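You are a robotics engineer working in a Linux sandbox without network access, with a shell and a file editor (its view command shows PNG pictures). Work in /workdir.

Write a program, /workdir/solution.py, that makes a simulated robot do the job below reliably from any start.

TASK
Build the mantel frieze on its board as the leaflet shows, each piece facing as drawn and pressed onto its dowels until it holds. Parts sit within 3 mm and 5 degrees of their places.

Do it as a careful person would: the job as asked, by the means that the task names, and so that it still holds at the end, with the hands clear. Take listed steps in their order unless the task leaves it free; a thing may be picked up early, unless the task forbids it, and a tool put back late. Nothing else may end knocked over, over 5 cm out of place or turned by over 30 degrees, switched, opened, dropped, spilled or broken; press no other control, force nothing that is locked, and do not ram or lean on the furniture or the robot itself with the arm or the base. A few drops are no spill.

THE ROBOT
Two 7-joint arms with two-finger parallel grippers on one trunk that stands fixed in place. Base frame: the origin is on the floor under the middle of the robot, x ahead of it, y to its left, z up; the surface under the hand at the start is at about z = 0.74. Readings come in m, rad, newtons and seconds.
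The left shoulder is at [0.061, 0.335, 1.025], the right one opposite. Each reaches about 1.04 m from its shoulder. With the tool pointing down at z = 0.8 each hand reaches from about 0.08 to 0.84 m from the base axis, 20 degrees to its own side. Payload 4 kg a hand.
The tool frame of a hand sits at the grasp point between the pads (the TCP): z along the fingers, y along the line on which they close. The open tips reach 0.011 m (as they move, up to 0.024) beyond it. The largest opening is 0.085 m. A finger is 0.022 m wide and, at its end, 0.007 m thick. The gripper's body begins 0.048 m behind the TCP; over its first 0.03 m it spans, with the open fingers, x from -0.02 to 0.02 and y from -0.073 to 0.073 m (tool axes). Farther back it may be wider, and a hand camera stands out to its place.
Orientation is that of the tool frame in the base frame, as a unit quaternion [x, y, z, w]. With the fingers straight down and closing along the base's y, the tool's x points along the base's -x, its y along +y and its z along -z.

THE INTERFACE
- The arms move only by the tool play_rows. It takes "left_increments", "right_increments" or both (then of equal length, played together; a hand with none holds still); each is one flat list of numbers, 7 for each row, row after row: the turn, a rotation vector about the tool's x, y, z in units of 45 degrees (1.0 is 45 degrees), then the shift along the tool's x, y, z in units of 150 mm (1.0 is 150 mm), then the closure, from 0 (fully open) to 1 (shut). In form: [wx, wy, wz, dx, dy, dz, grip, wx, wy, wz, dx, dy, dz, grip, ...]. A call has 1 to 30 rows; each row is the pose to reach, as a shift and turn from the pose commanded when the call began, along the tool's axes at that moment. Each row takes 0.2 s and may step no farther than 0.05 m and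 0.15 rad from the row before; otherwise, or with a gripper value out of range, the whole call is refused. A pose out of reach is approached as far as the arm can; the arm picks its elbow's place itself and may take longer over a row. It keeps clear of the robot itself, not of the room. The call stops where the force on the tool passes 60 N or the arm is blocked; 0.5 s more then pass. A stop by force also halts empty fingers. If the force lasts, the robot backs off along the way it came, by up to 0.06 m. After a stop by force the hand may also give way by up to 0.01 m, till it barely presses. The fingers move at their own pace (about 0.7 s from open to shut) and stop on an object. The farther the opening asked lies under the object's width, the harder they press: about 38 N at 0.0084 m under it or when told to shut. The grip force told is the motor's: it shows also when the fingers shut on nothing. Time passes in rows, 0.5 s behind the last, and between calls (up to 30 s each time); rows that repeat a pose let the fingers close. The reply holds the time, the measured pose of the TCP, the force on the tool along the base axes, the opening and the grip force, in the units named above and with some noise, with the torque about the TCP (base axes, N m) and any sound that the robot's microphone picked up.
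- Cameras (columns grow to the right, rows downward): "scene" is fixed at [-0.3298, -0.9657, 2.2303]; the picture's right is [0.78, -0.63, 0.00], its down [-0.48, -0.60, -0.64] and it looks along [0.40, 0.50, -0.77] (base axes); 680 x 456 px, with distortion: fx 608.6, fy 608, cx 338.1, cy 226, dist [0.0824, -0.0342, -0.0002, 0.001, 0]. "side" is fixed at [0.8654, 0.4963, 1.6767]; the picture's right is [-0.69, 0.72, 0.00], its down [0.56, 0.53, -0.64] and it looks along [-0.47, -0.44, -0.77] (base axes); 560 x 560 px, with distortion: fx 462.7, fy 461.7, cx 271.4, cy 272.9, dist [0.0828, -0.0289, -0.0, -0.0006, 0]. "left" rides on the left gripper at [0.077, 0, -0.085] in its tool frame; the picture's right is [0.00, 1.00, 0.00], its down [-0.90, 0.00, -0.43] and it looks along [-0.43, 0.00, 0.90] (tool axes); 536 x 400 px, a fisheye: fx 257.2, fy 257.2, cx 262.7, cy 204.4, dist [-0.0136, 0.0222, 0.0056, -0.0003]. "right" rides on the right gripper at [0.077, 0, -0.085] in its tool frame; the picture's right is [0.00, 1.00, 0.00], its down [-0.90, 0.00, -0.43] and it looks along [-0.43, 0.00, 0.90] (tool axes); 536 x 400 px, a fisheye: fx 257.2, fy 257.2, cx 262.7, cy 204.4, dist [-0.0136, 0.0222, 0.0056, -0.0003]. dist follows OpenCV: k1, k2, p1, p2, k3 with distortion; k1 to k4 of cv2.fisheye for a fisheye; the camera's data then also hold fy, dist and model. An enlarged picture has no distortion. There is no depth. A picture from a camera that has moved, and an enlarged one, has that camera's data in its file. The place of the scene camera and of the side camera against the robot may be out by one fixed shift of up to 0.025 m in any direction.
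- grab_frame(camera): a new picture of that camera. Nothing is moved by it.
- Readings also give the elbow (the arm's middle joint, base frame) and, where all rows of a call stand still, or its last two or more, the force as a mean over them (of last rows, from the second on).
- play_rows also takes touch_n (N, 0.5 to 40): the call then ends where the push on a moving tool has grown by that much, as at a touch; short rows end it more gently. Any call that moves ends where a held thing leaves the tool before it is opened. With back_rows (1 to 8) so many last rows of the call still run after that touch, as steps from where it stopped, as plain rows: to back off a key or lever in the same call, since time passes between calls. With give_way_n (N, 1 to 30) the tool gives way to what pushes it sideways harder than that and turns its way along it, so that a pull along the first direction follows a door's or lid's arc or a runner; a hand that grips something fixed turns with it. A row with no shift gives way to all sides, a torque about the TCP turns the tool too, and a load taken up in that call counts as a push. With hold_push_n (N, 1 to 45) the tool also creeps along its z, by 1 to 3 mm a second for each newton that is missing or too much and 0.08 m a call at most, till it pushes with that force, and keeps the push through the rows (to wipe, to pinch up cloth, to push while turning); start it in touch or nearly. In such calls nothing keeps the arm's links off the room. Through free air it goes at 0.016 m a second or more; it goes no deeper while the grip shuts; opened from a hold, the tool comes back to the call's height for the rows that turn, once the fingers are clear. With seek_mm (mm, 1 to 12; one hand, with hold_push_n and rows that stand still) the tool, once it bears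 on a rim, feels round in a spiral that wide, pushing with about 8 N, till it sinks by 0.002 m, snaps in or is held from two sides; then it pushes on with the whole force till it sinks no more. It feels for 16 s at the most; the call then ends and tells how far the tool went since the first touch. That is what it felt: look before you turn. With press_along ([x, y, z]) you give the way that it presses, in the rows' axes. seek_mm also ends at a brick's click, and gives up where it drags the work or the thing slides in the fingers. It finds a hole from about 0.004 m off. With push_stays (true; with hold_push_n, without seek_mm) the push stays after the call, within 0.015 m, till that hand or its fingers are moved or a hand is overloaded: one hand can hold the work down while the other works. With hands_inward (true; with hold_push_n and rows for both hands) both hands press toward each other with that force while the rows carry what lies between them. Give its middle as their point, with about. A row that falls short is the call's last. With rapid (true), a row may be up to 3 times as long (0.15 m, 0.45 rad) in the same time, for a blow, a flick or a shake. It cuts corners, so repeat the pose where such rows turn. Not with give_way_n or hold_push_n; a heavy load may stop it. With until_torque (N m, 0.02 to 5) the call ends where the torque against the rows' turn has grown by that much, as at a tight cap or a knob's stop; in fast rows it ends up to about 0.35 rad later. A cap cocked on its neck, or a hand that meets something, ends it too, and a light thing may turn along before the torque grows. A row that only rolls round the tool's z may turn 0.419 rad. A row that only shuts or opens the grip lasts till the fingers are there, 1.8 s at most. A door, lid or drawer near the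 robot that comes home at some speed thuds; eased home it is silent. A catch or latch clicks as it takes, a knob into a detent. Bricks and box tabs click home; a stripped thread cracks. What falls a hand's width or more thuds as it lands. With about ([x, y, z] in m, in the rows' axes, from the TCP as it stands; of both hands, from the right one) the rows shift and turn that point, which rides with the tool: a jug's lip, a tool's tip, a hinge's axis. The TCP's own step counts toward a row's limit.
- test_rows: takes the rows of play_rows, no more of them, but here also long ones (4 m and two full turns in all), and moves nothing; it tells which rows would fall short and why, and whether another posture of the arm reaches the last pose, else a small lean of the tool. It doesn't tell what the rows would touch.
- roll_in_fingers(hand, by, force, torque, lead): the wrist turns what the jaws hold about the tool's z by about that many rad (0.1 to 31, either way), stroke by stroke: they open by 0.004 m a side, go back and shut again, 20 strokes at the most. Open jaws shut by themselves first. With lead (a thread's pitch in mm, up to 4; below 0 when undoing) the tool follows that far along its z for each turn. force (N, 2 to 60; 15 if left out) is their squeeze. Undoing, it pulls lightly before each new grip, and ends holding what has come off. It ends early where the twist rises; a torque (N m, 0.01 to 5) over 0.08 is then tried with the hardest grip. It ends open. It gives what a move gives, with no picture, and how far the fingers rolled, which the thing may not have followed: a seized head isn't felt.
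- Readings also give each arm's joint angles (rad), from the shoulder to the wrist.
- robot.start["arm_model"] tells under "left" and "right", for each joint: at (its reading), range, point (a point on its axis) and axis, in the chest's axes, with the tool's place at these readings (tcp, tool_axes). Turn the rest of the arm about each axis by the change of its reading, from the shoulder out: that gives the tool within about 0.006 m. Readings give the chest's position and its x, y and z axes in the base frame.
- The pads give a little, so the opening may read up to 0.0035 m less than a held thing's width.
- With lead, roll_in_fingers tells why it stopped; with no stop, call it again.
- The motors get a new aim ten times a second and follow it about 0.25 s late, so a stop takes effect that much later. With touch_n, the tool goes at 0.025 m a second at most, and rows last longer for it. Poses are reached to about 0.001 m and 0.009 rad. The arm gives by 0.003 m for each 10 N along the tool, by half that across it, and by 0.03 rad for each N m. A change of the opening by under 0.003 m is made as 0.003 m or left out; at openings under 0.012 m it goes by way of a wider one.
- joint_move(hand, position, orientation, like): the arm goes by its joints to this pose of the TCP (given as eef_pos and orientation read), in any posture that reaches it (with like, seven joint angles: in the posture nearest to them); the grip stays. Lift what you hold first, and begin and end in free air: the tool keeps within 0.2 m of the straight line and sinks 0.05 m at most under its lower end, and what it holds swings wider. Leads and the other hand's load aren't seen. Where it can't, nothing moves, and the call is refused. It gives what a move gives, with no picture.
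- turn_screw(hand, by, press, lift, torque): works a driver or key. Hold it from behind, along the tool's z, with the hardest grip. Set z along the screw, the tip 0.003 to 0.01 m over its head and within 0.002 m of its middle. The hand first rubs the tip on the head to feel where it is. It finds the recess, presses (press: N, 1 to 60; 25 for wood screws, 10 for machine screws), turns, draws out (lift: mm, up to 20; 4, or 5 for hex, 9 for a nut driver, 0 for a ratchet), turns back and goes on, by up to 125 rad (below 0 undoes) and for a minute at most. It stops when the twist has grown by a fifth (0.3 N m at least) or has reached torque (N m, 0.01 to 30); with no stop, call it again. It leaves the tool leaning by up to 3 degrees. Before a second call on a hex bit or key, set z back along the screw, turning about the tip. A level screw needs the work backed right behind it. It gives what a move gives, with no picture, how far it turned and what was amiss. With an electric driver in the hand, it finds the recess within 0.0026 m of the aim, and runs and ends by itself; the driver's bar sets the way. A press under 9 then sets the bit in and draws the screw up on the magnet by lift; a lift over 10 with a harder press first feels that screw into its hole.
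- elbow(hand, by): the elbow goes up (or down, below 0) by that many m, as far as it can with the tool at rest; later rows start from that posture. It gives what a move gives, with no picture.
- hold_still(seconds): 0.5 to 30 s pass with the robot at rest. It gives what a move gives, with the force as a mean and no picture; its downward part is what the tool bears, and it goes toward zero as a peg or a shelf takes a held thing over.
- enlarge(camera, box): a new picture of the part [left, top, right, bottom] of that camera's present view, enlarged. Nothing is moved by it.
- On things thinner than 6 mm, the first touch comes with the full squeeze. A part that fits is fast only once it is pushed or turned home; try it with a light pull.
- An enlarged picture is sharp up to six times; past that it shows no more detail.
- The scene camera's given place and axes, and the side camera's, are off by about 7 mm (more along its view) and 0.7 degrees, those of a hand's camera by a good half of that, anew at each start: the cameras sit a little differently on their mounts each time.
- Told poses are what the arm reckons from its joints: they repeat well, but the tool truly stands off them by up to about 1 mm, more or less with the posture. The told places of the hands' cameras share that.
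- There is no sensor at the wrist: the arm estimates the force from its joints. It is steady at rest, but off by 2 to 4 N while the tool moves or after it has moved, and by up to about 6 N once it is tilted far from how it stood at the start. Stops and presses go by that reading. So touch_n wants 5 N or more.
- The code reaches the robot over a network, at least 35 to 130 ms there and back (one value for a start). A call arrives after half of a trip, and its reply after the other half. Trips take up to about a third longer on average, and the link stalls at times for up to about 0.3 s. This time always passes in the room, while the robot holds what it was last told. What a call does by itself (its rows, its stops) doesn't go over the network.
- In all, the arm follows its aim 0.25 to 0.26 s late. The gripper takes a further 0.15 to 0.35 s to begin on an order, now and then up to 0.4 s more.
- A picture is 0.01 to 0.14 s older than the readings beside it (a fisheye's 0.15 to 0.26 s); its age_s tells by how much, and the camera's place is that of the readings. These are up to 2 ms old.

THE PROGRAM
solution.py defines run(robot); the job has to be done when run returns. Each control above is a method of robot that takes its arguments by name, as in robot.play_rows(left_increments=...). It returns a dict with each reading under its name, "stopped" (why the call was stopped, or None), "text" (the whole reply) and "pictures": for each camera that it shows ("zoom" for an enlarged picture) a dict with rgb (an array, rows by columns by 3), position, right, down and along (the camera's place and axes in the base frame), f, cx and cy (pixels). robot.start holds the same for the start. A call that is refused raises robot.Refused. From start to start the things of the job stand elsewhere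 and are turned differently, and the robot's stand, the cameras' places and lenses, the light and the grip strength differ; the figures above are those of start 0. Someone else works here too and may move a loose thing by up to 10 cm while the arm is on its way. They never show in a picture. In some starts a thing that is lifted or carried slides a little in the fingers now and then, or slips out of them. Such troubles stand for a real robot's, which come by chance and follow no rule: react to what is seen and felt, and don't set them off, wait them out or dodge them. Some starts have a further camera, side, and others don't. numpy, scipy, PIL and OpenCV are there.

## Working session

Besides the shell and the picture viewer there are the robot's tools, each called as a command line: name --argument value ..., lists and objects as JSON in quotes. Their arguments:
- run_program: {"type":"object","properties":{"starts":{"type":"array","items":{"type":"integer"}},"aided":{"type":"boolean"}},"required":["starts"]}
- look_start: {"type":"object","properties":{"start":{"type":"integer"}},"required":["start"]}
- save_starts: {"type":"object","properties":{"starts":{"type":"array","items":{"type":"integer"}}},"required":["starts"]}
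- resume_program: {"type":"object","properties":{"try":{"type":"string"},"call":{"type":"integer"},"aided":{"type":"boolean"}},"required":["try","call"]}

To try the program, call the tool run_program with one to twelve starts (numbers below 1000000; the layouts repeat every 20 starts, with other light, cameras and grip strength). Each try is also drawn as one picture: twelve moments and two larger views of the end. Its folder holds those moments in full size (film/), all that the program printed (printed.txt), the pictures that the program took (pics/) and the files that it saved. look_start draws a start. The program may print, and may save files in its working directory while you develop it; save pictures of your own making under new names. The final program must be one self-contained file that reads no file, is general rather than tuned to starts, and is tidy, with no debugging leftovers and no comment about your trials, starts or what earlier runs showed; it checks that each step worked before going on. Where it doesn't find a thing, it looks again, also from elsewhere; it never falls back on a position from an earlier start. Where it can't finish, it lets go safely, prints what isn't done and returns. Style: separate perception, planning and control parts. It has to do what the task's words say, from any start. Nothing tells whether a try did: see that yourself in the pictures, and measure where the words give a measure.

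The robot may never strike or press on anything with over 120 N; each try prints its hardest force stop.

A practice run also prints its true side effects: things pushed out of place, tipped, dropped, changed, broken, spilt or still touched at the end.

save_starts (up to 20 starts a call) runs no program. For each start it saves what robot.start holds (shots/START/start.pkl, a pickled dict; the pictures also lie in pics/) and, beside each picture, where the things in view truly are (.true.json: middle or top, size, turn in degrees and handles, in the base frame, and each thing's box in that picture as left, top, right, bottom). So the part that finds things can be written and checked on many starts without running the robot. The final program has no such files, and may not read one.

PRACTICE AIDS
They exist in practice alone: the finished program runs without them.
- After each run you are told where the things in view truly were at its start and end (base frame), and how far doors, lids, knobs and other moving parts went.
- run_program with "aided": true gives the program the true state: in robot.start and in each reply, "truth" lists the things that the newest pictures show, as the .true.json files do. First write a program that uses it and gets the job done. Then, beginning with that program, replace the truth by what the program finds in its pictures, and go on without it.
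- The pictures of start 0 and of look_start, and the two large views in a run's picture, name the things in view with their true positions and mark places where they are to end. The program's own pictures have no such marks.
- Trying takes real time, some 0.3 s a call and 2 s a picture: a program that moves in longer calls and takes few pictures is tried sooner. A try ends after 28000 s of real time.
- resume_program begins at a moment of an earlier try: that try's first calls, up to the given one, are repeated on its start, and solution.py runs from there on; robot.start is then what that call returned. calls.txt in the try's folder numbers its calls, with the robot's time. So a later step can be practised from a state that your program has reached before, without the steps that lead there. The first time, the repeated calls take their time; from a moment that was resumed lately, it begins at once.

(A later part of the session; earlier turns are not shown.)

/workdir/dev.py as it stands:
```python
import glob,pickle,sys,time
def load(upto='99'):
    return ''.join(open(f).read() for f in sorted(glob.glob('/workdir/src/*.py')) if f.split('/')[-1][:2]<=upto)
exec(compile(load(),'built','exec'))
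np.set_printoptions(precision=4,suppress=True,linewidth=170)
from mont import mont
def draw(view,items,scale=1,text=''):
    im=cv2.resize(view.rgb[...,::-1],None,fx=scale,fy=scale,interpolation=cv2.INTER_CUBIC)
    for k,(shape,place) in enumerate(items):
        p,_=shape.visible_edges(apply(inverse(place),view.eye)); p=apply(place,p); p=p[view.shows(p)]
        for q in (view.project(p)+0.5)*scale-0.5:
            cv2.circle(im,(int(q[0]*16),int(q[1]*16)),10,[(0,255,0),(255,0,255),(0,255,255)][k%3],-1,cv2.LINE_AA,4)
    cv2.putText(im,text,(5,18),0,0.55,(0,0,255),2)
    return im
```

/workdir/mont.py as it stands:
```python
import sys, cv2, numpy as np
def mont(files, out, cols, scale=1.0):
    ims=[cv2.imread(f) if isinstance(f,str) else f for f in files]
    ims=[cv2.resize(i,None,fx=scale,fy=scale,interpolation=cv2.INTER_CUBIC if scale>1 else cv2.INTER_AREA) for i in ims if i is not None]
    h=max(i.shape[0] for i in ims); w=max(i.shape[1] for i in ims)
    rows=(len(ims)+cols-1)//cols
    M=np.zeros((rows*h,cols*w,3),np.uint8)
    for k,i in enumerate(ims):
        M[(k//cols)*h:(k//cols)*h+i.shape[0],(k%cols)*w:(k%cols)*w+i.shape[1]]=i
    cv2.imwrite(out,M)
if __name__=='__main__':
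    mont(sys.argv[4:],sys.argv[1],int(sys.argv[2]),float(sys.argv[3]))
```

```bash
cd /workdir; cat src/45_plan.py
```

```text
# ======================================================================================
# Planning, part 2: grips, and the moves that bring a piece to its place
# ======================================================================================

FINGER_SLACK = 8 * MM       # the fingers open this much wider than the piece
LIFT = shift(z=46 * MM)     # every grip must also be in reach this far up
STAND_OFF = shift(z=-0.1)   # along the tool: from where a hand comes in to take over from the other
STEEPEST = 62 * DEG


def tilt_of(tools):
    return np.arccos(np.clip(-tools[..., 2, 2], -1, 1))


class Grips:
    """The ways to hold one kind of piece: tool poses in the piece's frame, widths and costs."""

    def __init__(self, kind):
        self.groups, poses, costs = [], [], []
        for axis, extra in kind.pinches.items():
            width = kind.high[axis] - kind.low[axis]
            tools, cost = self._across(kind, axis, width)
            if not len(tools):
                continue
            palm = Boxes([(np.eye(4), [*hand_boxes(width)[6:],
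                                       ((-0.019, -width / 2, -0.06), (0.019, width / 2, finger_reach(width) - (0.052 if width < 0.035 else 0.046)))])])
            free = palm.gaps(tools, Boxes([(np.eye(4), kind.boxes)]), 5 * MM) > 3 * MM
            self.groups.append((width, len(poses) + np.arange(free.sum())))
            poses.extend(tools[free])
            costs.extend(cost[free] + extra)
        self.poses, self.costs = np.array(poses), np.array(costs)
        self.widths = np.concatenate([np.full(len(members), width) for width, members in self.groups])

    @staticmethod
    def _across(kind, axis, width):
        closing, first, second = np.roll(np.eye(3), -axis, 0)
        low, high = np.clip(kind.boxes[0], -0.06, 0.06)
        low[axis] = high[axis] = kind.middle[axis]
        face = np.array(list(itertools.product(*[np.arange(a + 0.5 * MM, b, MM) if b > a else [a]
                                                 for a, b in zip(low, high)])))
        floors = np.unique([-rest[2, :3].round(6) + 0.0 for rest in kind.all_rests], axis=0)
        angles, gaps = np.arange(0, 360, 10), [1.7, 5.5, 10, 18, 27]        # gaps: under the fingertips
        offsets = [0] if kind is ROSETTE else [0, 3.5, -3.5, 7, -7, 12, -12, 18, -18]
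        if kind.is_long:
            angles, gaps, offsets = np.arange(0, 360, 7.5), gaps + [8.7, 14, 29], [0, 6, -6, 12, -12, 19, -19, 27, -27]
        tools, costs = [], []
        for angle, offset in itertools.product(angles * DEG, offsets):
            along = np.cos(angle) * first + np.sin(angle) * second
            across = np.cross(closing, along)
            line = (low + high) / 2 + offset * MM * across
            depths = {round(((kind.hull.corners @ down).max() - line @ down - gap - 0.011 * abs(across @ down))
                            / (along @ down), 4)
                      for down in floors if along @ down > np.cos(STEEPEST)
                      for gap in np.array(gaps) * MM}
            for depth in depths:
                tip = line + depth * along
                behind = (tip - face) @ along
                held = (np.abs((face - tip) @ across) < 0.011) & (behind > 0) & (behind < 0.036)
                if held.sum() < (70 if kind.is_long else 40):
                    continue
                lever = face[held].mean(0) - kind.middle
                cost = (2.0 * max(1 - held.sum() / 240, 0) ** 1.5
                        + (lever[1] / 0.016 if kind.is_long else np.linalg.norm(lever) / 0.018) ** 2)
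                for side in (1, -1) if cost < 2.5 else ():
                    tools.append(pose(np.c_[side * across, side * closing, along], tip - finger_reach(width) * along))
                    costs.append(cost + 2.5 * (held.sum() < 70))
        return np.array(tools), np.array(costs)


class Move:
    """One arm takes a piece from one pose to another: a slot, a spot on the table, or the other hand."""

    def __init__(self, piece, arm, start, hold, width, goal, slot):
        self.piece, self.arm, self.start, self.goal, self.slot = piece, arm, start, goal, slot
        self.hold, self.width = hold, width     # the tool's pose in the piece's frame; the width gripped
        self.onward = None                      # the other hand's move


class Planner:
    """Chooses grips, moves and poses of the hands, from the scene as it is believed to be."""

    REGRIP_COST = 2.5

    def __init__(self, scene, arms):
        self.scene, self.arms = scene, arms
        self.grips = {kind: Grips(kind) for kind in LEAFLET_ORDER}
        self.failures = []      # (arm, tool pose) that did not work

    def _strain(self, arm, tools, lifts=(np.eye(4), LIFT)):
        strain = np.mean([arm.reach.strain(lift @ tools) for lift in lifts], 0)
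        for failed, tool in self.failures:
            if failed is arm:
                strain = strain + 2.0 * ((np.linalg.norm(tools[..., :3, 3] - tool[:3, 3], axis=-1) < 0.03)
                                         & ((tools[..., :3, :3] * tool[:3, :3]).sum((-1, -2)) > 2.85))
        return strain

    def _rate(self, grips, places, obstacles=None, easy_tilt=38 * DEG):
        """Cost of each arm and grip at each of these poses, which differ only by level moves."""
        costs = np.full((len(places), len(self.arms), len(grips.poses)), np.inf, np.float32)
        for width, members in grips.groups:
            hand = Boxes([(np.eye(4), hand_boxes(width, FINGER_SLACK))])
            tools = places[0] @ grips.poses[members]
            members = members[(tilt_of(tools) < STEEPEST) & (hand.lowest(tools) > self.scene.table_height + 1.0 * MM)]
            tools = np.array(places)[:, None] @ grips.poses[members]
            cost = np.stack([self._strain(arm, tools) for arm in self.arms], 1) + (tilt_of(tools[0]) / easy_tilt) ** 2
            if obstacles is not None:
                open_ = np.isfinite(cost).any(1)
                gaps = np.zeros(open_.shape)
                gaps[open_] = hand.gaps(tools[open_], obstacles, 5 * MM)
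                cost += np.where(gaps < 1.0 * MM, np.inf, 0.5 * (1 - gaps / (5 * MM)) ** 2)[:, None]
            costs[:, :, members] = cost
        return costs.reshape(len(places), -1)

    def _spots(self, piece, obstacles):
        """Free spots on the table: some that both arms reach best, some roomy ones near the piece."""
        points = Grid(self.scene.table_outline.min(0), self.scene.table_outline.max(0), 0.015,
                      self.scene.table_height + 0.008).points.reshape(-1, 3)
        local = np.einsum("pni,nij->pnj", points[:, None] - obstacles.middles, obstacles.axes)
        room = np.linalg.norm(np.maximum(np.abs(local) - obstacles.halves, 0), axis=2).min(1)
        room = np.minimum(room, self.scene.inside_table(points) - 0.015)
        stretch = np.array([np.linalg.norm(points[:, :2] - arm.reach.shoulder[:2], axis=1) for arm in self.arms])
        detour = np.linalg.norm(points - piece.middle, axis=1)
        spots = []
        for order, least, spacing in ((stretch.max(0), 0.04, 0.03), (stretch.max(0), 0.07, 0.05),
                                      (detour + np.abs(stretch.min(0) - 0.5), 0.07, 0.07)):
            order = np.where(room > least, order, np.inf)
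            for _ in range(12):
                best = order.argmin()
                if np.isfinite(order[best]):
                    spots.append((points[best], 1.5 * detour[best] + max(0.08 - room[best], 0) / 0.06))
                    order[np.linalg.norm(points - points[best], axis=1) < spacing] = np.inf
        return spots

    def _stages(self, piece, obstacles, rests):
        """Poses to set a piece down in, with their costs: one pair of arrays for each way to rest."""
        kind, spots = piece.kind, self._spots(piece, obstacles)
        body = Boxes([(np.eye(4), kind.boxes)])
        for rest in rests if spots else ():
            places = np.array([shift(*spot[:2], self.scene.table_height) @ turn(EZ, yaw) @ rest
                               for spot, _ in spots for yaw in np.arange(12) * 30 * DEG])
            corners = np.swapaxes(places[:, :3, :3] @ kind.hull.corners.T, 1, 2) + places[:, None, :3, 3]
            free = (body.gaps(places, obstacles, 0.02) > 0.012) & (self.scene.inside_table(corners).min(1) > 0.015)
            if free.any():
                yield places[free], np.repeat([extra for _, extra in spots], 12)[free]

    def clearance(self, arm, places):
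        """Room round the hand that lets go of its load at each of these poses."""
        hand = Boxes([(np.eye(4), hand_boxes(arm.width, FINGER_SLACK))])
        return hand.gaps(places @ arm.hold, self.scene.obstacles(without=arm.load), 5 * MM)

    def resting_place(self, arm):
        """A pose on the table in which the arm can leave its load as it now holds it, or None."""
        piece, hand = arm.load, Boxes([(np.eye(4), hand_boxes(arm.width, FINGER_SLACK))])
        tools = np.array(piece.kind.all_rests) @ arm.hold
        rest = piece.kind.all_rests[np.argmin(tilt_of(tools) + np.maximum(-hand.lowest(tools), 0) / (5 * MM))]
        for places, costs in self._stages(piece, self.scene.obstacles(without=piece), [rest]):
            tools = places @ arm.hold
            costs = costs + self._strain(arm, tools) + 0.4 * turn_between(arm.aim, tools)
            costs[self.clearance(arm, places) < 3 * MM] = np.inf
            if np.isfinite(costs.min()):
                return places[costs.argmin()]
        return None

    def _takings(self, piece, obstacles):
        """Cost of each arm and grip at the piece as it lies, with a row for each of its symmetries."""
        grips = self.grips[piece.kind]
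        costs = [self._rate(grips, [piece.pose @ symmetry], obstacles) for symmetry in piece.kind.symmetries]
        return np.concatenate(costs) + np.tile(grips.costs, len(self.arms))

    def _move(self, piece, takings, choice, goal, slot=None):
        grips = self.grips[piece.kind]
        arm, grip = divmod(choice, len(grips.poses))
        start = piece.pose @ piece.kind.symmetries[takings[:, choice].argmin()]
        return Move(piece, self.arms[arm], start, grips.poses[grip], grips.widths[grip], goal, slot)

    def crowding(self, piece):
        """The loose pieces that lie close to this one, the closest first."""
        body = Boxes([(np.eye(4), piece.kind.boxes)])
        gaps = {other: body.gaps(piece.pose[None], Boxes([(other.pose, other.kind.boxes)]), 0.06)[0]
                for other in self.scene.loose if other is not piece}
        return sorted((other for other in gaps if gaps[other] < 0.04), key=gaps.get)

    def move_aside(self, piece, crowded):
        """A move that leaves the piece on the table, well away from the crowded one, or None."""
        obstacles = self.scene.obstacles(without=piece)
        takings = self._takings(piece, obstacles)
        room = [(crowded.pose, [(crowded.kind.low - 0.03, crowded.kind.high + 0.03)])]
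        for places, extras in self._stages(piece, self.scene.obstacles(piece, room), [piece.kind.nearest_rest(piece.pose)]):
            extras = extras + 0.4 * turn_between(piece.pose, places)
            best = np.argsort((self._rate(self.grips[piece.kind], places) + takings.min(0)).min(1) + extras)[:20]
            costs = self._rate(self.grips[piece.kind], places[best], obstacles) + takings.min(0) + extras[best, None]
            stage, choice = np.unravel_index(costs.argmin(), costs.shape)
            if np.isfinite(costs[stage, choice]):
                return self._move(piece, takings, choice, places[best[stage]])
        return None

    def next_move(self, piece):
        """The first move of the cheapest way to bring the piece to a free slot, or None."""
        kind, obstacles = piece.kind, self.scene.obstacles(without=piece)
        grips = self.grips[kind]
        gripping = np.tile(grips.costs, len(self.arms))
        ends = [(self.scene.board @ slot @ symmetry, slot)
                for slot in self.scene.free_slots(kind) for symmetry in kind.symmetries]
        takings = self._takings(piece, obstacles)
        at_end = self._rate(grips, [end for end, _ in ends], obstacles, 25 * DEG)
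        first, last = takings.min(0), at_end.min(0)
        direct = (first + last).argmin()
        cost = first[direct] + last[direct]
        if cost > self.REGRIP_COST + first.min() + (last + gripping).min():
            rest = kind.nearest_rest(piece.pose)
            for rests, count in (([kind.rests[0]], 1), (kind.rests if rest[2, 2] < -0.5 else [kind.rests[0], rest], 3)):
                staged = self._by_stages(piece, obstacles, rests, count, first, last, cost)
                if staged:
                    return self._move(piece, takings, *staged)
                if np.isfinite(cost):
                    break
        return self._move(piece, takings, direct, *ends[at_end[:, direct].argmin()]) if np.isfinite(cost) else None

    def _by_stages(self, piece, obstacles, rests, count, first, last, ceiling):
        """First grip and first stage of the best way by up to so many stages, if it beats the ceiling.

        Grips at a stage are only checked against the obstacles once a best way leads through it."""
        grips = self.grips[piece.kind]
        gripping = np.tile(grips.costs, len(self.arms)).astype(np.float32)
        groups = list(self._stages(piece, obstacles, rests))
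        if not groups:
            return None
        stages, extras = map(np.concatenate, zip(*groups))
        costs, extras = np.concatenate([self._rate(grips, places) for places, _ in groups]), extras + self.REGRIP_COST
        checked = set()
        while len(checked) < 150:
            onward, levels = last, []
            for _ in range(count):
                from_stage = (costs + (gripping + onward)).min(1) + extras
                levels.append((onward, from_stage))
                onward = np.minimum(last, (costs + from_stage[:, None].astype(np.float32)).min(0))
            choice = grip = (first + onward).argmin()
            if not first[choice] + onward[choice] < ceiling - 1e-3:
                return None
            chain = []
            for onward, from_stage in levels[::-1]:
                stage = (costs[:, grip] + from_stage).argmin()
                if last[grip] <= costs[stage, grip] + from_stage[stage]:
                    break
                chain.append(stage)
                grip = (costs[stage] + gripping + onward).argmin()
            if checked.issuperset(chain):
                return choice, stages[chain[0]]
            for stage in set(chain) - checked:
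                costs[stage] = self._rate(grips, [stages[stage]], obstacles)[0]
                checked.add(stage)
        return None

    def handover(self, piece):
        """A move that stands a toppled piece up by passing it from hand to hand, or None."""
        kind, obstacles = piece.kind, self.scene.obstacles(without=piece)
        grips, takings = self.grips[kind], self._takings(piece, obstacles)
        if piece.pose[2, 2] > 0.7 or not np.isfinite(takings).any():
            return None
        for places, extras in self._stages(piece, obstacles, kind.rests[:1]):
            some = np.argsort(self._rate(grips, places).min(1) + extras)[:150:5]
            leavings = self._rate(grips, places[some], obstacles) + extras[some, None]
            first, last = takings.min(0).reshape(2, -1), leavings.min(0).reshape(2, -1) + grips.costs
            ways = [(*way, giver) for giver in (0, 1)
                    for way in self._meetings(kind, self.arms[giver], first[giver], last[1 - giver], obstacles)]
            if ways:
                _, give, take, symmetry, meeting, giver = min(ways, key=lambda way: way[0])
                move = self._move(piece, takings, giver * len(grips.poses) + give, meeting)
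                goal = places[some[leavings[:, (1 - giver) * len(grips.poses) + take].argmin()]] @ inverse(symmetry)
                move.onward = Move(piece, self.arms[1 - giver], meeting, symmetry @ grips.poses[take],
                                   grips.widths[take], goal, None)
                return move
        return None

    def _meetings(self, kind, giver, first, last, obstacles):
        """Pairs of grips that keep clear of each other, each as (cost, the giver's grip, the taker's grip,
        the symmetry that this goes with, the piece's pose in the air)."""
        grips, taker = self.grips[kind], self.arms[1 - self.arms.index(giver)]
        body = Boxes([(np.eye(4), kind.boxes)])
        spots = np.array([shift(x, 0, self.scene.table_height + 0.17) @ turn(EZ, yaw)
                          for x in (0.38, 0.45, 0.52) for yaw in np.arange(24) * 15 * DEG])
        gives = np.argsort(first)[:np.isfinite(first).sum()]
        for give in gives[::len(gives) // 80 + 1]:
            giving = Boxes([(grips.poses[give], hand_boxes(grips.widths[give], FINGER_SLACK))])
            for (width, members), symmetry in itertools.product(grips.groups, kind.symmetries):
                members = members[np.isfinite(last[members])]
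                tools = symmetry @ grips.poses[members]
                gaps = Boxes([(np.eye(4), hand_boxes(width, FINGER_SLACK))]).gaps(tools, giving, 0.02)
                costs = np.where(gaps > 8 * MM, last[members] - gaps / 0.01, np.inf)
                if not np.isfinite(costs).any():
                    continue
                holds = grips.poses[give], tools[costs.argmin()]
                places = spots @ tipped_onto(holds[0][:3, 2] + holds[1][:3, 2]) @ shift(*-kind.middle)
                apart = (giver.reach.wrist(places @ holds[0]) - taker.reach.wrist(places @ holds[1]))[:, 1] * giver.side
                strain = sum(self._strain(arm, places @ hold, (np.eye(4),)) + arm.reach.strain(places @ hold @ STAND_OFF)
                             for arm, hold in zip((giver, taker), holds))
                room = body.gaps(places, obstacles, 0.1)
                strain = np.where((apart > 0.25) & (room > 0.03), strain - 4 * apart - 15 * room, np.inf)
                if np.isfinite(strain).any():
                    yield (first[give] + costs.min() + strain.min(), give, members[costs.argmin()], symmetry,
                           places[strain.argmin()])

    def press_pose(self, piece, offset):
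        """Arm and pose whose shut fingertips bear on the crown of a piece that is home, or None."""
        kind, hand = piece.kind, Boxes([(np.eye(4), hand_boxes(0.0))])
        tools, costs = [], []
        for yaw, pitch, aside in itertools.product(np.arange(24) * 15 * DEG, np.arange(-40, 41, 8) * DEG,
                                                   np.array([0, 2, 4, 6]) * MM):
            tool = hand_pose((0, 0, 0), yaw, pitch)
            bearing = tool[:3, :3] @ (0.011 * np.sign(pitch), 0, finger_reach(0.0))
            if not pitch or aside <= 2 * MM:
                tools.append(piece.pose @ shift(*kind.crown + np.r_[offset + (kind.away * aside, 0), 0] - bearing) @ tool)
                costs.append((pitch / (20 * DEG)) ** 2 + 0.3 * bool(pitch) + aside / 0.01)
        tools = np.array(tools)
        gaps = hand.gaps(tools, self.scene.obstacles(without=piece), 4 * MM)
        clear = hand.gaps(shift(z=2 * MM) @ tools, Boxes([(piece.pose, kind.boxes)]), 2 * MM) > 1.0 * MM
        costs = np.where(clear & (gaps > 1.2 * MM), costs + (1 - gaps / (4 * MM)) ** 2, np.inf)
        costs = np.array([costs + self._strain(arm, tools) + 3 * np.linalg.norm(arm.aim[:3, 3] - piece.middle)
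                          + 0.4 * turn_between(arm.aim, tools) for arm in self.arms])
        arm, best = np.unravel_index(costs.argmin(), costs.shape)
        return (self.arms[arm], tools[best]) if np.isfinite(costs[arm, best]) else None

    def viewpoint(self, arm, target, distance, sight=-EZ, attitude=None, wide=None):
        """Cost and pose of a hand that sees the target from about that distance and direction.

        It may be asked to keep near an attitude, or to lay the picture's width along a line."""
        tools = VIEWING_ATTITUDES.copy()
        sights = tools[:, :3, :3] @ CLEAR_SIGHT
        tools[:, :3, 3] = target - distance * sights - tools[:, :3, :3] @ arm.mount[:3, 3]
        costs = (self._strain(arm, tools, (np.eye(4),)) + 2 * np.linalg.norm(target - arm.reach.shoulder)
                 + (np.arccos(np.clip(sights @ unit(np.asarray(sight)), -1, 1)) / (14 * DEG)) ** 2
                 + (0.4 * turn_between(arm.aim, tools) if attitude is None else 2 * turn_between(attitude, tools)))
        if wide is not None:
            costs += 12 * (1 - (tools[:, :3, 1] @ wide) ** 2)
        order = np.argsort(costs)[:min(300, np.isfinite(costs).sum())]
        hand = Boxes([(np.eye(4), hand_boxes(arm.opening))])
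        obstacles = self._obstacles_for(arm) if self.arms[1 - self.arms.index(arm)].load else self.scene.obstacles()
        free = order[hand.gaps(tools[order], obstacles, 0.03) > 0.025]
        return (costs[free[0]], tools[free[0]]) if len(free) else (np.inf, None)

    def clear_above(self, arm):
        """The lowest pose straight over the hand's at which the fingers can open and shut freely."""
        hand = Boxes([(np.eye(4), [box for opening in np.linspace(0, max(arm.width, arm.opening), 5)
                                   for box in hand_boxes(opening)[:4]])])
        tools = np.array([shift(z=height) @ arm.aim for height in np.arange(0, 0.1, 0.005)])
        free = hand.gaps(tools, self.scene.obstacles(), 0.01) > 0.006
        return tools[free.argmax() if free.any() else -1]

    def _obstacles_for(self, arm):
        other = self.arms[1 - self.arms.index(arm)]
        room = hand_boxes(other.opening) + np.array([-0.015, 0.015])[:, None]
        return self.scene.obstacles(arm.load, [(other.aim, room)])

    def route(self, arm, goal):
        """Rows that lead straight up, across just over everything on the way, and straight down."""
        carried = [(inverse(arm.hold), arm.load.kind.boxes)] if arm.load else []
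        widths = (arm.width,) if arm.load else (arm.width, arm.opening)
        body = Boxes([(np.eye(4), hand_boxes(width)) for width in widths] + carried)
        obstacles = self._obstacles_for(arm)
        way = arm.reach.sweep(arm.aim, goal, arm.joints[6])
        lowest = body.lowest(np.array(way))
        best, best_gap = None, -np.inf
        for floor in self.scene.table_height + np.array([0.04, 0.052, 0.066, 0.085, 0.12, 0.18, 0.28]):
            across = [arm.reach.pulled_in(shift(z=max(floor - low, 0)) @ tool) for tool, low in zip(way, lowest)]
            dense = across[:1] + [tool for a, b in zip(across, across[1:]) for tool in straight(a, b, 0.012)]
            gap = body.gaps(np.array(dense), obstacles, 0.011).min()
            if gap > best_gap + 1e-4:
                best, best_gap = across, gap
            if gap > 0.0105:
                break
        rows = straight(arm.aim, best[0], 0.015) + best[:1]
        for a, b in zip(best, best[1:]):
            rows += straight(a, b, 0.045, turn_step=0.14)
        return rows + best[-1:] + straight(best[-1], goal, 0.015)


CLEAR_SIGHT = np.array([-np.sin(7 * DEG), 0, np.cos(7 * DEG)])      # from the camera, past the fingers
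VIEWING_ATTITUDES = np.array([hand_pose((0, 0, 0), yaw * DEG, pitch * DEG) @ turn(EX, roll * DEG)
                              for yaw in range(0, 360, 15) for pitch in range(-57, 44, 10)
                              for roll in range(-40, 41, 10)])
```

```bash
cd /workdir; cat src/60_control.py hooks.py
```

```text
# ======================================================================================
# Control, part 1: the arms, through the robot's calls
# ======================================================================================

class Setback(Exception):
    """A step did not work out; the job goes on from a fresh look."""


class GiveUp(Exception):
    """The job cannot be finished."""


class Arm:
    """One arm: its readings, the pose it was last told to take, its camera and its load."""

    def __init__(self, name, start):
        self.name = name
        self.side = 1 if name == "left" else -1
        self.read(start)
        self.aim = self.pose
        self.opening = MAX_OPENING
        self.load, self.hold = None, None       # the piece in the fingers; the tool's pose in its frame
        self.load_width = 0.0
        self.lens = start["pictures"][name]
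        self.told_mount = inverse(self.pose) @ told_camera_pose(self.lens)
        self.mount = self.told_mount
        self.table_warmth = 0.0
        self.board = None                       # the board's pose as this arm reckons it
        self.reach = Reach(start["arm_model"][name], start)
        self.home = hand_pose((0.35, 0.62 * self.side, 1.0), np.pi)

    def read(self, reply):
        rotation = Rotation.from_quat(reply[self.name + "_orientation"]).as_matrix()
        self.pose = pose(rotation, reply[self.name + "_eef_pos"])
        self.force = np.array(reply.get(self.name + "_mean force", reply[self.name + "_force"]))
        self.width = reply[self.name + "_gripper_width"]
        self.joints = np.array(reply[self.name + "_joint angles"])

    def rows(self, poses):
        back, closure = inverse(self.aim), float(np.clip(1 - self.opening / MAX_OPENING, 0, 1))
        twists = [to_twist(back @ p) for p in poses]
        return [float(v) for t in twists for v in (*t[3:] / (np.pi / 4), *t[:3] / 0.15, closure)]

    def lens_box(self, points):
        """The part of the fisheye picture that holds these points."""
        x, y, z = apply(inverse(self.pose @ self.mount), points).T
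        radius = np.hypot(x, y) + 1e-9
        angle = np.arctan2(radius, z)
        bent = angle * np.polyval([*self.lens["dist"][::-1], 1], angle ** 2) * self.lens["f"] / radius
        pixels = np.c_[x * bent + self.lens["cx"], y * bent + self.lens["cy"]]
        size = np.array(self.lens["rgb"].shape[1::-1])
        low = np.clip(pixels.min(0), 0, size - 40)
        return [int(v) for v in (*low, *np.clip(pixels.max(0), low + 39, size - 1))]

    def blockers(self, tool, margin, count=None):
        return [(tool, Convex(box_corners(*box)), margin) for box in hand_boxes(self.width)[:count]]


class Body:
    """Both arms.  A path is a list of tool poses in the base frame, one for each row."""

    def __init__(self, robot):
        self.robot = robot
        self.arms = [Arm(name, robot.start) for name in ("left", "right")]
        self.sounds = ""

    def other(self, arm):
        return self.arms[1 - self.arms.index(arm)]

    def _call(self, control, **arguments):
        try:
            reply = getattr(self.robot, control)(**arguments)
        except self.robot.Refused as refusal:
            raise Setback(f"the robot refused a call: {refusal}")
        self.sounds += str(reply.get("heard", ""))
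        return reply

    def _move(self, arm, goal, pressing, control, **arguments):
        """One call that moves the arm toward the goal; False if the robot stopped it early."""
        reply = self._call(control, **arguments)
        for each in self.arms:
            each.read(reply)
        miss = to_twist(inverse(goal) @ arm.pose)
        share = 0 if pressing else 0.4 if np.linalg.norm(miss[:3]) < 1.5 * MM else 0.8
        arm.aim = arm.pose if reply["stopped"] else goal @ from_twist(share * miss)     # readings scatter round the aim
        if arm.load and "left the tool" in str(reply["stopped"]):
            raise Setback(f"the {arm.load.kind.name} slipped out of the fingers")
        return not reply["stopped"]

    def play(self, arm, path, pressing=False, **options):
        """Play the path; False if the robot stopped it early."""
        while path:
            path = straight(arm.aim, path[0], 0.048, turn_step=0.145) + path[1:]
            part, path = path[:20], path[20:]
            if not self._move(arm, part[-1], pressing, "play_rows", **{arm.name + "_increments": arm.rows(part)}, **options):
                return False
        return True

    def change_posture(self, arm, joints):
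        """Keep the hand's pose, with the joints as near to these angles as can be."""
        self._move(arm, arm.aim, False, "joint_move", hand=arm.name, position=arm.aim[:3, 3].tolist(),
                   orientation=Rotation.from_matrix(arm.aim[:3, :3]).as_quat().tolist(), like=list(joints))

    def glide(self, arm, goal, step=0.02, rest=2, **options):
        return self.play(arm, straight(arm.aim, goal, step) + [goal] * rest, **options)

    def set_fingers(self, arm, opening):
        arm.opening = min(opening, MAX_OPENING)
        self.play(arm, [arm.aim], pressing=True)

    def look(self, arm, points, margin=1.0 * MM):
        """An enlarged picture round these points; the view also tells where the tool was."""
        picture = self._call("enlarge", camera=arm.name, box=arm.lens_box(points))["pictures"]["zoom"]
        tool, other = told_camera_pose(picture) @ inverse(arm.told_mount), self.other(arm)
        tool[:3, 3] = arm.pose[:3, 3]       # the picture has the finer attitude, the arm the truer position
        view = View(picture, tool @ arm.mount, arm.blockers(tool, margin, 7) + other.blockers(other.pose, margin))
        view.tool = tool
        view.warmth -= arm.table_warmth
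        return view

    def look_ahead(self, arm, field, margin=1.0 * MM):
        """A picture of a field that is given in the camera's own frame."""
        return self.look(arm, apply(arm.pose @ arm.mount, field), margin)




# ---------------- development only ----------------
import pickle,time,os,traceback
np.set_printoptions(precision=4,suppress=True,linewidth=170)
def tw(T): return ' '.join(f'{v:.1f}' for v in to_twist(T)*[1e3,1e3,1e3,57.3,57.3,57.3])
class Counter:
    def __init__(s,robot): s.r=robot; s.n=0; s.start=robot.start; s.Refused=robot.Refused; s.last=robot.start; s.truth=None
    def __getattr__(s,k):
        def f(**a):
            r=getattr(s.r,k)(**a); s.n+=1
            if 'time' in r and 'left_eef_pos' in r: s.last=r
            if r.get('stopped') or r.get('heard'): log('   !',str(r.get('stopped')).replace('the force on the tool changed by as much as was asked; the commanded pose now lies on the row\'s line, as far along as the tool got','touch'),r.get('heard'))
            if k=='joint_move': log('   joint_move',a['hand'],r[a['hand']+'_joint angles'])
            return r
        return f
T0=time.time(); ROBOT=None; VIEWS=[]
def log(*a): print(f'[{ROBOT.n} {ROBOT.last["time"]:.0f}s {time.time()-T0:.0f}]',*a,flush=True)
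def hook(owner,name,after=None,before=None):
    old=owner[name] if isinstance(owner,dict) else getattr(owner,name)
    def new(*a,**k):
        if before: before(*a,**k)
        r=old(*a,**k)
        if after: after(r,*a,**k)
        return r
    owner.__setitem__(name,new) if isinstance(owner,dict) else setattr(owner,name,new)
G=globals()
def ki(k): return LEAFLET_ORDER.index(k)
def rest_i(p): return [i for i,r in enumerate(p.kind.rests) if any(np.allclose(r@s,p.kind.nearest_rest(p.pose)) for s in p.kind.symmetries)][0]
def pname(p): return f'{p.kind.name[:4]}{rest_i(p)}({p.middle[0]:.3f},{p.middle[1]:.3f},{heading(p.pose@inverse(p.kind.nearest_rest(p.pose)))/DEG:.0f}) {p.score:.2f}'+(f' ASKEW z{p.middle[2]:.3f} up{p.pose[2,:3].round(2)}' if p.askew else '')
def state(job):
    sc=job.scene
    return dict(scene=(sc.table_height,sc.table_outline,sc.board,sc.stand),focus=job.focus,
        pieces=[(ki(p.kind),p.pose,p.score,None if p.slot is None else [i for i,s in enumerate(p.kind.slots) if s is p.slot][0],p.holds,p.inspected,p.askew) for p in sc.pieces],
        arms=[{k:v for k,v in a.__dict__.items() if k not in('reach','load','lens','home')} for a in job.body.arms])
def restore(job,st):
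    sc=job.scene; sc.table_height,sc.table_outline,sc.board,sc.stand=st['scene']; job.focus=st['focus']
    for k,T,score,slot,holds,insp,*rest in st['pieces']:
        p=Piece(LEAFLET_ORDER[k],T,score); p.slot=None if slot is None else p.kind.slots[slot]; p.holds,p.inspected=holds,insp; p.askew=bool(rest and rest[0]); sc.pieces.append(p)
    for a,d in zip(job.body.arms,st['arms']): d.pop('home',0); a.__dict__.update(d)
def on_look(v,body,arm,*a,**k):
    v.call=ROBOT.n; VIEWS.append(dict(call=ROBOT.n,arm=arm.name,state=state(JOB),camera=v.camera,tool=v.tool,f=v.f,cx=v.centre[0],cy=v.centre[1],jpg=cv2.imencode('.png',v.rgb,[cv2.IMWRITE_PNG_COMPRESSION,1])[1],load=[JOB.scene.pieces.index(x.load) if x.load else None for x in body.arms]))
    with open('views.pkl','ab') as f: pickle.dump(VIEWS.pop(),f)
hook(Body,'look',on_look)
hook(G,'solve_mount',lambda r,views,fits,m,b: log('mount',tw(inverse(m)@r[0]),'board',tw(r[1]),f'rms {r[2]:.2f}',[len(f.matches[0].points)//2 for f in fits]))
hook(G,'refresh',lambda r,sc,*a,**k: log('refresh',[sum(p.kind is k for p in sc.loose) for k in LEAFLET_ORDER],', '.join(map(pname,r))))
LAST={}
hook(G,'read_profile',lambda r,p,*a: log('profile',pname(p)))
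hook(G,'fit_on_table',lambda r,*a,**k: LAST.update(fit=r))
hook(G,'fit_freely',lambda r,*a,**k: LAST.update(fit=r))
hook(G,'search_window',lambda r,sc,maps,kind,c,*a: log('  window',c,r and f'{r.support:.2f} {r.evidence:.3f} {tw(r.pose)}'))
hook(G,'search',lambda r,sc,views,kind,point,rad,outward: log('SEARCH',[v.call for v in views],ki(kind),tuple(point.round(3).tolist()),tuple(outward.round(2).tolist()),'->',r and pname(r)))
hook(G,'track',lambda r,sc,v,p: log('track',r,f'{LAST["fit"].support:.2f}',tw(inverse(LAST['p'])@LAST['fit'].pose)),lambda sc,v,p: LAST.update(p=p.pose))
hook(G,'board_in_view',lambda r,sc,v,guess,focus,*a,**k: LAST.update(b=LAST.get('b','')+' B '+tw(shift(*-focus)@r@inverse(guess)@shift(*focus))))
def on_held(r,sc,views,p,tool,search):
    d=inverse(sc.board)@r.pose; s=min(p.kind.slots,key=lambda s:abs(s[1,3]-d[1,3])); d=min((inverse(s)@d@y for y in p.kind.symmetries),key=lambda d:abs(heading(d)))
    slide=inverse(tool)@r.pose@inverse(p.pose)@tool
    if np.linalg.norm(slide[:3,3])>3*MM or turn_between(np.eye(4),slide)>3.5*DEG: SLIDES.append(ROBOT.n)
    log(f'  held {r.support:.2f} slide',tw(slide),'| at',tw(d),'|',LAST.pop('b',''))
hook(G,'locate_held',on_held)
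hook(Planner,'next_move',lambda m,pl,p: m and log(f'MOVE {p.kind.name} {m.arm.name} w{m.width*1e3:.0f} tilt {tilt_of(m.start@m.hold)/DEG:.0f}/{tilt_of(m.goal@m.hold)/DEG:.0f}', 'to',m.goal[:3,3].round(3),'slot' if m.slot is not None else 'stage','q',m.arm.joints[:3]))
def on_play(r,body,arm,path,pressing=False,**k):
    m=to_twist(inverse(path[-1])@arm.pose)
    if r and not pressing and len(path)>6 and (np.linalg.norm(m[:3])>4*MM or np.linalg.norm(m[3:])>2*DEG):
        log('   MISS',arm.name,tw(inverse(path[-1])@arm.pose),'goal',path[-1][:3,3],'z',path[-1][:3,2],'x',path[-1][:3,0],'post',np.array(arm.reach.posture(path[-1])),'q',arm.joints,ROBOT.last['text'][:220].replace('\n',' | '))
hook(Body,'play',on_play)
def on_glide(r,body,arm,path,pressing=False,**k):
    if pressing and len(path)>1: LAST['push']=LAST.get('push','')+f' {arm.pose[2,3]*1e3:.1f}:{arm.force[0]:.0f},{arm.force[1]:.0f},{arm.force[2]:.0f}'
hook(Body,'play',on_glide)
hook(Handler,'push',lambda r,h,arm,tool: log('  push','snap' in h.body.sounds,arm.name,f'tilt {tilt_of(tool)/DEG:.0f} z0 {tool[2,3]*1e3:.1f}',LAST.pop('push','')))
hook(Handler,'slide_on',lambda r,h,arm,goal: log('  slide',LAST['push'].count(':')>1 and (STUCK.append(ROBOT.n) or 'STUCK') or '',LAST.pop('push','')),lambda h,arm,goal: LAST.pop('push',''))
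hook(G,'board_rise',lambda r,*a: (log(f'  board rise {r*1e3:.1f}'),SETBACKS.append((ROBOT.n,f'redo {r*1e3:.0f}'))))
hook(Planner,'move_aside',lambda m,pl,p,c: log('ASIDE',pname(p),m and (m.arm.name,m.goal[:3,3].round(3),round(heading(m.goal)/DEG))))
STUCK=[]
hook(Planner,'handover',lambda m,pl,p: log('HANDOVER',pname(p),m and (m.arm.name,f'w{m.width*1e3:.0f}/{m.onward.width*1e3:.0f}',tw(m.goal),'holds',tw(m.hold),'|',tw(m.onward.hold),'to',tw(m.onward.goal))))
hook(Handler,'grasp',lambda r,h,arm,*a: h.body.other(arm).load and log('  both hold',arm.width,arm.force,h.body.other(arm).force))
hook(Handler,'release',before=lambda h,arm: log('  release',LAST.pop('push','')))
hook(Handler,'pick',lambda r,h,m: log(f'  picked w{m.arm.width*1e3:.1f}',m.arm.force))
def checkpoint(job,kind):
    pickle.dump(state(job),open(f'state{ROBOT.n}.pkl','wb')); log('== checkpoint',kind.name)
hook(Job,'move_one',before=checkpoint)
SETBACKS=[]; SLIDES=[]
def short(t): return t.replace('the ','').replace(' of fingers','')[:60]
hook(Setback,'__init__',lambda r,s,*a: (log('SETBACK',*a),SETBACKS.append((ROBOT.n,short(str(a[0]))))))
hook(GiveUp,'__init__',lambda r,s,*a: (log('GIVEUP',*a),SETBACKS.append((ROBOT.n,'GIVEUP',short(str(a[0]))))))
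RESUME=None; DROPS=0; DROP_KINDS=range(7); STOP=None; TIMES=1; ROLL=(0,0); WHEN=(0.2,1)
def dropping_carry(self,arm,goal,old=Handler.carry):
    k=ki(arm.load.kind); key=('dropped',len(self.scene.placed))
    if k in DROP_KINDS and RNG.random()<DROPS and LAST.get(key,0)<TIMES and np.abs((inverse(self.scene.board)@goal)[:2,3]).max()<0.2 and abs((inverse(self.scene.board)@goal)[0,3])<0.085 and goal[2,2]>0.99:
        LAST[key]=LAST.get(key,0)+1
        path=self.planner.route(arm,goal@arm.hold); n=max(2,int(len(path)*RNG.uniform(*WHEN)))
        if ROLL[1]:
            self.body.play(arm,path[:n]); P=arm.aim@inverse(arm.hold); m=apply(P,arm.load.kind.middle); a=RNG.uniform(*ROLL)*DEG*RNG.choice([-1,1])
            R=shift(*m)@turn(P[:3,1],a)@shift(*-m)@arm.aim; low=Boxes([(np.eye(4),hand_boxes(arm.width+0.02))]).lowest(R[None])[0]
            R=shift(z=max(0,self.scene.table_height+0.06-low))@R; self.body.glide(arm,R); path=[R]*8; n=4
        self.body.play(arm,path[:max(n-3,1)]); piece,arm.load=arm.load,None
        part=path[max(n-3,1):n+3]; part=straight(arm.aim,part[0],0.045)+part[1:]; rows=np.reshape(arm.rows(part),(-1,7)); rows[1:,6]=max(0,1-(arm.width+0.02)/MAX_OPENING)
        self.body._move(arm,part[-1],False,'play_rows',**{arm.name+'_increments':rows.ravel().tolist()})
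        piece.pose=arm.pose@inverse(arm.hold); arm.opening=arm.width+0.008; self.body.glide(arm,shift(z=0.03)@arm.aim)
        raise Setback('TEST DROP '+piece.kind.name[:4])
    old(self,arm,goal)
def on_route(rows,pl,arm,goal):
    body=Boxes([(np.eye(4),hand_boxes(arm.width))]+([(inverse(arm.hold),arm.load.kind.boxes)] if arm.load else []))
    g=body.gaps(np.array(rows),pl.scene.obstacles(arm.load),0.01)
    if g.min()<0.002: log('   ROUTE gap',(g*1e3).round().astype(int)); SETBACKS.append((ROBOT.n,f'gap {g.min()*1e3:.0f}')) if g[2:-2].size and g[2:-2].min()<0 else 0
hook(Planner,'route',on_route)
Handler.carry=dropping_carry
def run(robot):
    global ROBOT,JOB,RNG
    ROBOT=Counter(robot); RNG=np.random.default_rng()
    if RESUME:
        first=pickle.load(open(f'/workdir/runs/{RESUME[0]}/start.pkl','rb')); ROBOT.start=first; ROBOT.n=RESUME[1]
    pickle.dump(dict(ROBOT.start),open('start.pkl','wb'))
    JOB=Job(ROBOT)
    if RESUME: restore(JOB,pickle.load(open(f'/workdir/runs/{RESUME[0]}/state{RESUME[1]}.pkl','rb')))
    if STOP: JOB.missing=lambda old=JOB.missing: old() if len(old())>18-STOP else []
    try:
        try: JOB.build()
        except GiveUp: pass
        JOB.clear_hands()
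    except Exception as e: print(traceback.format_exc()[-2500:]); SETBACKS.append(('CRASH',repr(e)))
    print(' '*2800)
    import resource; log(resource.getrusage(0).ru_maxrss//1000,'MB END',sum(p.holds for p in JOB.scene.pieces),'hold;',SETBACKS,'slides',SLIDES,'stuck',STUCK)
```

```bash
cd /workdir; ls runs | tail -8; cat seg.sh rv.py t16.py; ./seg.sh 025_start15 332 430 220 | head -90
```

```text
022_start13
023_start13
023_start6
023_start9
024_start14
024_start15
024_start16
025_start15
#!/bin/bash
# seg.sh run from to
grep -v '^ *$' /workdir/runs/$1/printed.txt | awk -F'[][ ]' -v a=$2 -v b=$3 '$2>=a && $2<=b' | cut -c1-${4:-230}
from dev import *
def load_run(run):
    V=[]; f=open(f'runs/{run}/views.pkl','rb')
    while f.peek(1):
        d=pickle.load(f); V+=d if isinstance(d,list) else [d]
    return {d['call']:d for d in V}
def scene_from(st):
    sc=Scene(); sc.table_height,sc.table_outline,sc.board,sc.stand=st['scene']
    for k,T,score,slot,holds,insp,*rest in st['pieces']:
        p=Piece(LEAFLET_ORDER[k],T,score); p.slot=None if slot is None else p.kind.slots[slot]; p.holds=holds; p.askew=bool(rest and rest[0]); sc.pieces.append(p)
    return sc
def view_from(d):
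    arms={a['name']:a for a in d['state']['arms']}; a=arms[d['arm']]; o=arms['left' if d['arm']=='right' else 'right']
    bl=[(d['tool'],Convex(box_corners(*b)),1*MM) for b in hand_boxes(a['width'])[:7]]+[(o['pose'],Convex(box_corners(*b)),1*MM) for b in hand_boxes(o['width'])]
    v=View(dict(rgb=cv2.imdecode(d['jpg'],1),f=d['f'],cx=d['cx'],cy=d['cy']),d['camera'],bl); v.tool=d['tool']; v.warmth-=a['table_warmth']; v.arm=a
    return v
def tw(T): return ' '.join(f'{v:.1f}' for v in to_twist(T)*[1e3,1e3,1e3,57.3,57.3,57.3])
if __name__=='__main__':
    R=load_run(sys.argv[1]); ims=[]
    for c in eval(sys.argv[2]):
        d=R[c]; v=view_from(d); sc=scene_from(d['state'])
        ims.append(draw(v,[(p.kind.shape,p.pose) for p in sc.pieces] if len(sys.argv)>3 else [],text=str(c)))
    mont(ims,'v/a.png',min(3,len(ims)),1 if len(ims)<7 else 0.8)
from rv import *
def setup(run,call):
    st=pickle.load(open(f'runs/{run}/state{call}.pkl','rb')); sc=scene_from(st)
    first=pickle.load(open(f'runs/{run}/start.pkl','rb')); arms=[Arm(n,first) for n in('left','right')]
    for a,d in zip(arms,st['arms']): a.__dict__.update(d)
    return sc,arms,Planner(sc,arms)
if __name__=='__main__':
    sc,arms,pl=setup('024_start16',496)
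    p=[p for p in sc.loose if p.kind is TOOTHED and abs(p.middle[0]-0.491)<0.01][0]
    print(tw(p.pose),tw(sc.board))
    g=pl.grips[TOOTHED]; ob=sc.obstacles(p)
    free=pl._rate(g,[p.pose]).reshape(2,-1); tk=pl._takings(p,ob).min(0).reshape(2,-1)
    print(np.isfinite(free).sum(1),np.isfinite(tk).sum(1))
    for gi in np.flatnonzero(np.isfinite(free).any(0)):
        T=p.pose@g.poses[gi]; hb=hand_boxes(g.widths[gi],FINGER_SLACK)
        if tilt_of(T)<0.4 and T[1,1]>0: print(f'w{g.widths[gi]*1e3:.0f} {tilt_of(T)/DEG:.0f}',apply(T,(0,0,finger_reach(g.widths[gi]))).round(4),f'{g.costs[gi]:.1f}',tk[:,gi],round(Boxes([(np.eye(4),hb)]).gaps(T[None],ob,0.009)[0]*1e3,1))
[332 677s 292] == checkpoint dark band
[337 692s 299] refresh [0, 0, 1, 4, 1, 4, 1] dark0(0.352,-0.079,-178) 0.90
[339 698s 302] profile dark0(0.352,-0.078,-178) 0.90
[339 698s 302] MOVE dark band left w14 tilt 0/0 to [ 0.559 -0.051  0.758] slot q [-0.543  0.29   0.323]
[343 710s 307] track True 0.75 0.1 0.0 -0.1 -0.0 -0.0 0.0
[347 716s 310]   picked w13.9 [ 0.6 -0.6 -2.2]
[349 720s 313]    MISS left 0.2 1.9 16.4 -47.3 -0.2 0.1 goal [ 0.5788 -0.0504  0.852 ] z [-0.9367 -0.0009 -0.35  ] x [-0.0004  1.     -0.0016] post [ 0.8973  2.5281  0.4956 -2.393 ] q [ 0.55   1.386  0.089  0.091 -0.305 
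[352 724s 315] SETBACK TEST DROP dark
[357 736s 321] refresh [0, 0, 0, 4, 1, 4, 1] 
[364 749s 342]   window [ 0.5549 -0.2654  0.7654] 0.84 0.376 523.4 -50.3 768.7 0.1 -116.3 -0.1
[364 749s 342] SEARCH [360, 362, 364] 2 (0.555, -0.265, 0.74) (-0.0, -1.0, -0.0) -> dark1(0.514,-0.050,180) 0.38 ASKEW z0.764 up[ 0.9   0.   -0.44]
[369 777s 351] == checkpoint dark band
[369 777s 351] HANDOVER dark1(0.514,-0.050,180) 0.38 ASKEW z0.764 up[ 0.9   0.   -0.44] None
[374 790s 358] refresh [0, 0, 1, 4, 1, 4, 1] corn0(0.467,-0.056,0) 1.60
[376 796s 361] profile corn0(0.464,-0.056,0) 1.60
[376 796s 361] ASIDE corn0(0.464,-0.056,0) 1.60 ('left', array([0.579, 0.327, 0.74 ]), 60)
[380 809s 367] track True 0.46 1.1 -0.0 0.2 -0.0 0.0 -0.5
[384 816s 370]   picked w29.9 [ 0.6  1.  -5. ]
[386 821s 375]   held 0.68 slide -0.0 0.1 3.3 0.1 -0.0 -0.2 | at -104.7 377.5 14.9 0.5 0.0 60.0 | 
[388 825s 377]   release 
[390 827s 378] == checkpoint dark band
[394 837s 383] refresh [1, 0, 0, 4, 0, 4, 1] groo2(0.419,0.094,-100) 0.08
[401 850s 404]   window [ 0.5131 -0.2653  0.7654] 0.79 0.376 522.7 -50.0 767.5 0.1 -113.0 0.1
[401 850s 404] SEARCH [397, 399, 401] 2 (0.513, -0.265, 0.74) (-0.0, -1.0, -0.0) -> dark1(0.513,-0.050,-180) 0.38 ASKEW z0.763 up[ 0.92 -0.   -0.39]
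[406 878s 427] HANDOVER dark1(0.512,-0.050,-180) 0.38 ASKEW z0.764 up[ 0.92  0.   -0.39] ('left', 'w22/14', '517.0 7.3 902.7 45.6 -26.5 98.6', 'holds', '20.2 -14.8 11.0 65.6 -74.8 -74.8', '|', '0.0 25.3 32.0 119.3 119.3 
[409 898s 433] track True 0.80 -0.5 -0.0 -1.3 -0.1 -6.1 0.7
[413 904s 436]   picked w22.1 [ 1.3  2.  -1.3]
[416 912s 442]   held 0.88 slide -0.0 0.1 -0.1 -0.1 -0.6 0.0 | at -42.1 57.7 145.0 24.6 42.8 -71.1 | 
[421 926s 450]   both hold 0.0139 [0.03 0.57 0.3 ] [-0.06 -2.19 -1.16]
[429 949s 464]   held 0.79 slide -0.7 0.4 -2.5 0.1 -1.3 -0.0 | at -130.5 -28.4 21.0 -1.3 0.4 -0.2 | 
```

```bash
cd /workdir; cat dev.py | head -50; python3 rv.py 025_start15 "[374,394]" 1
```

```text
import glob,pickle,sys,time
def load(upto='99'):
    return ''.join(open(f).read() for f in sorted(glob.glob('/workdir/src/*.py')) if f.split('/')[-1][:2]<=upto)
exec(compile(load(),'built','exec'))
np.set_printoptions(precision=4,suppress=True,linewidth=170)
from mont import mont
def draw(view,items,scale=1,text=''):
    im=cv2.resize(view.rgb[...,::-1],None,fx=scale,fy=scale,interpolation=cv2.INTER_CUBIC)
    for k,(shape,place) in enumerate(items):
        p,_=shape.visible_edges(apply(inverse(place),view.eye)); p=apply(place,p); p=p[view.shows(p)]
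        for q in (view.project(p)+0.5)*scale-0.5:
            cv2.circle(im,(int(q[0]*16),int(q[1]*16)),10,[(0,255,0),(255,0,255),(0,255,255)][k%3],-1,cv2.LINE_AA,4)
    cv2.putText(im,text,(5,18),0,0.55,(0,0,255),2)
    return im
```

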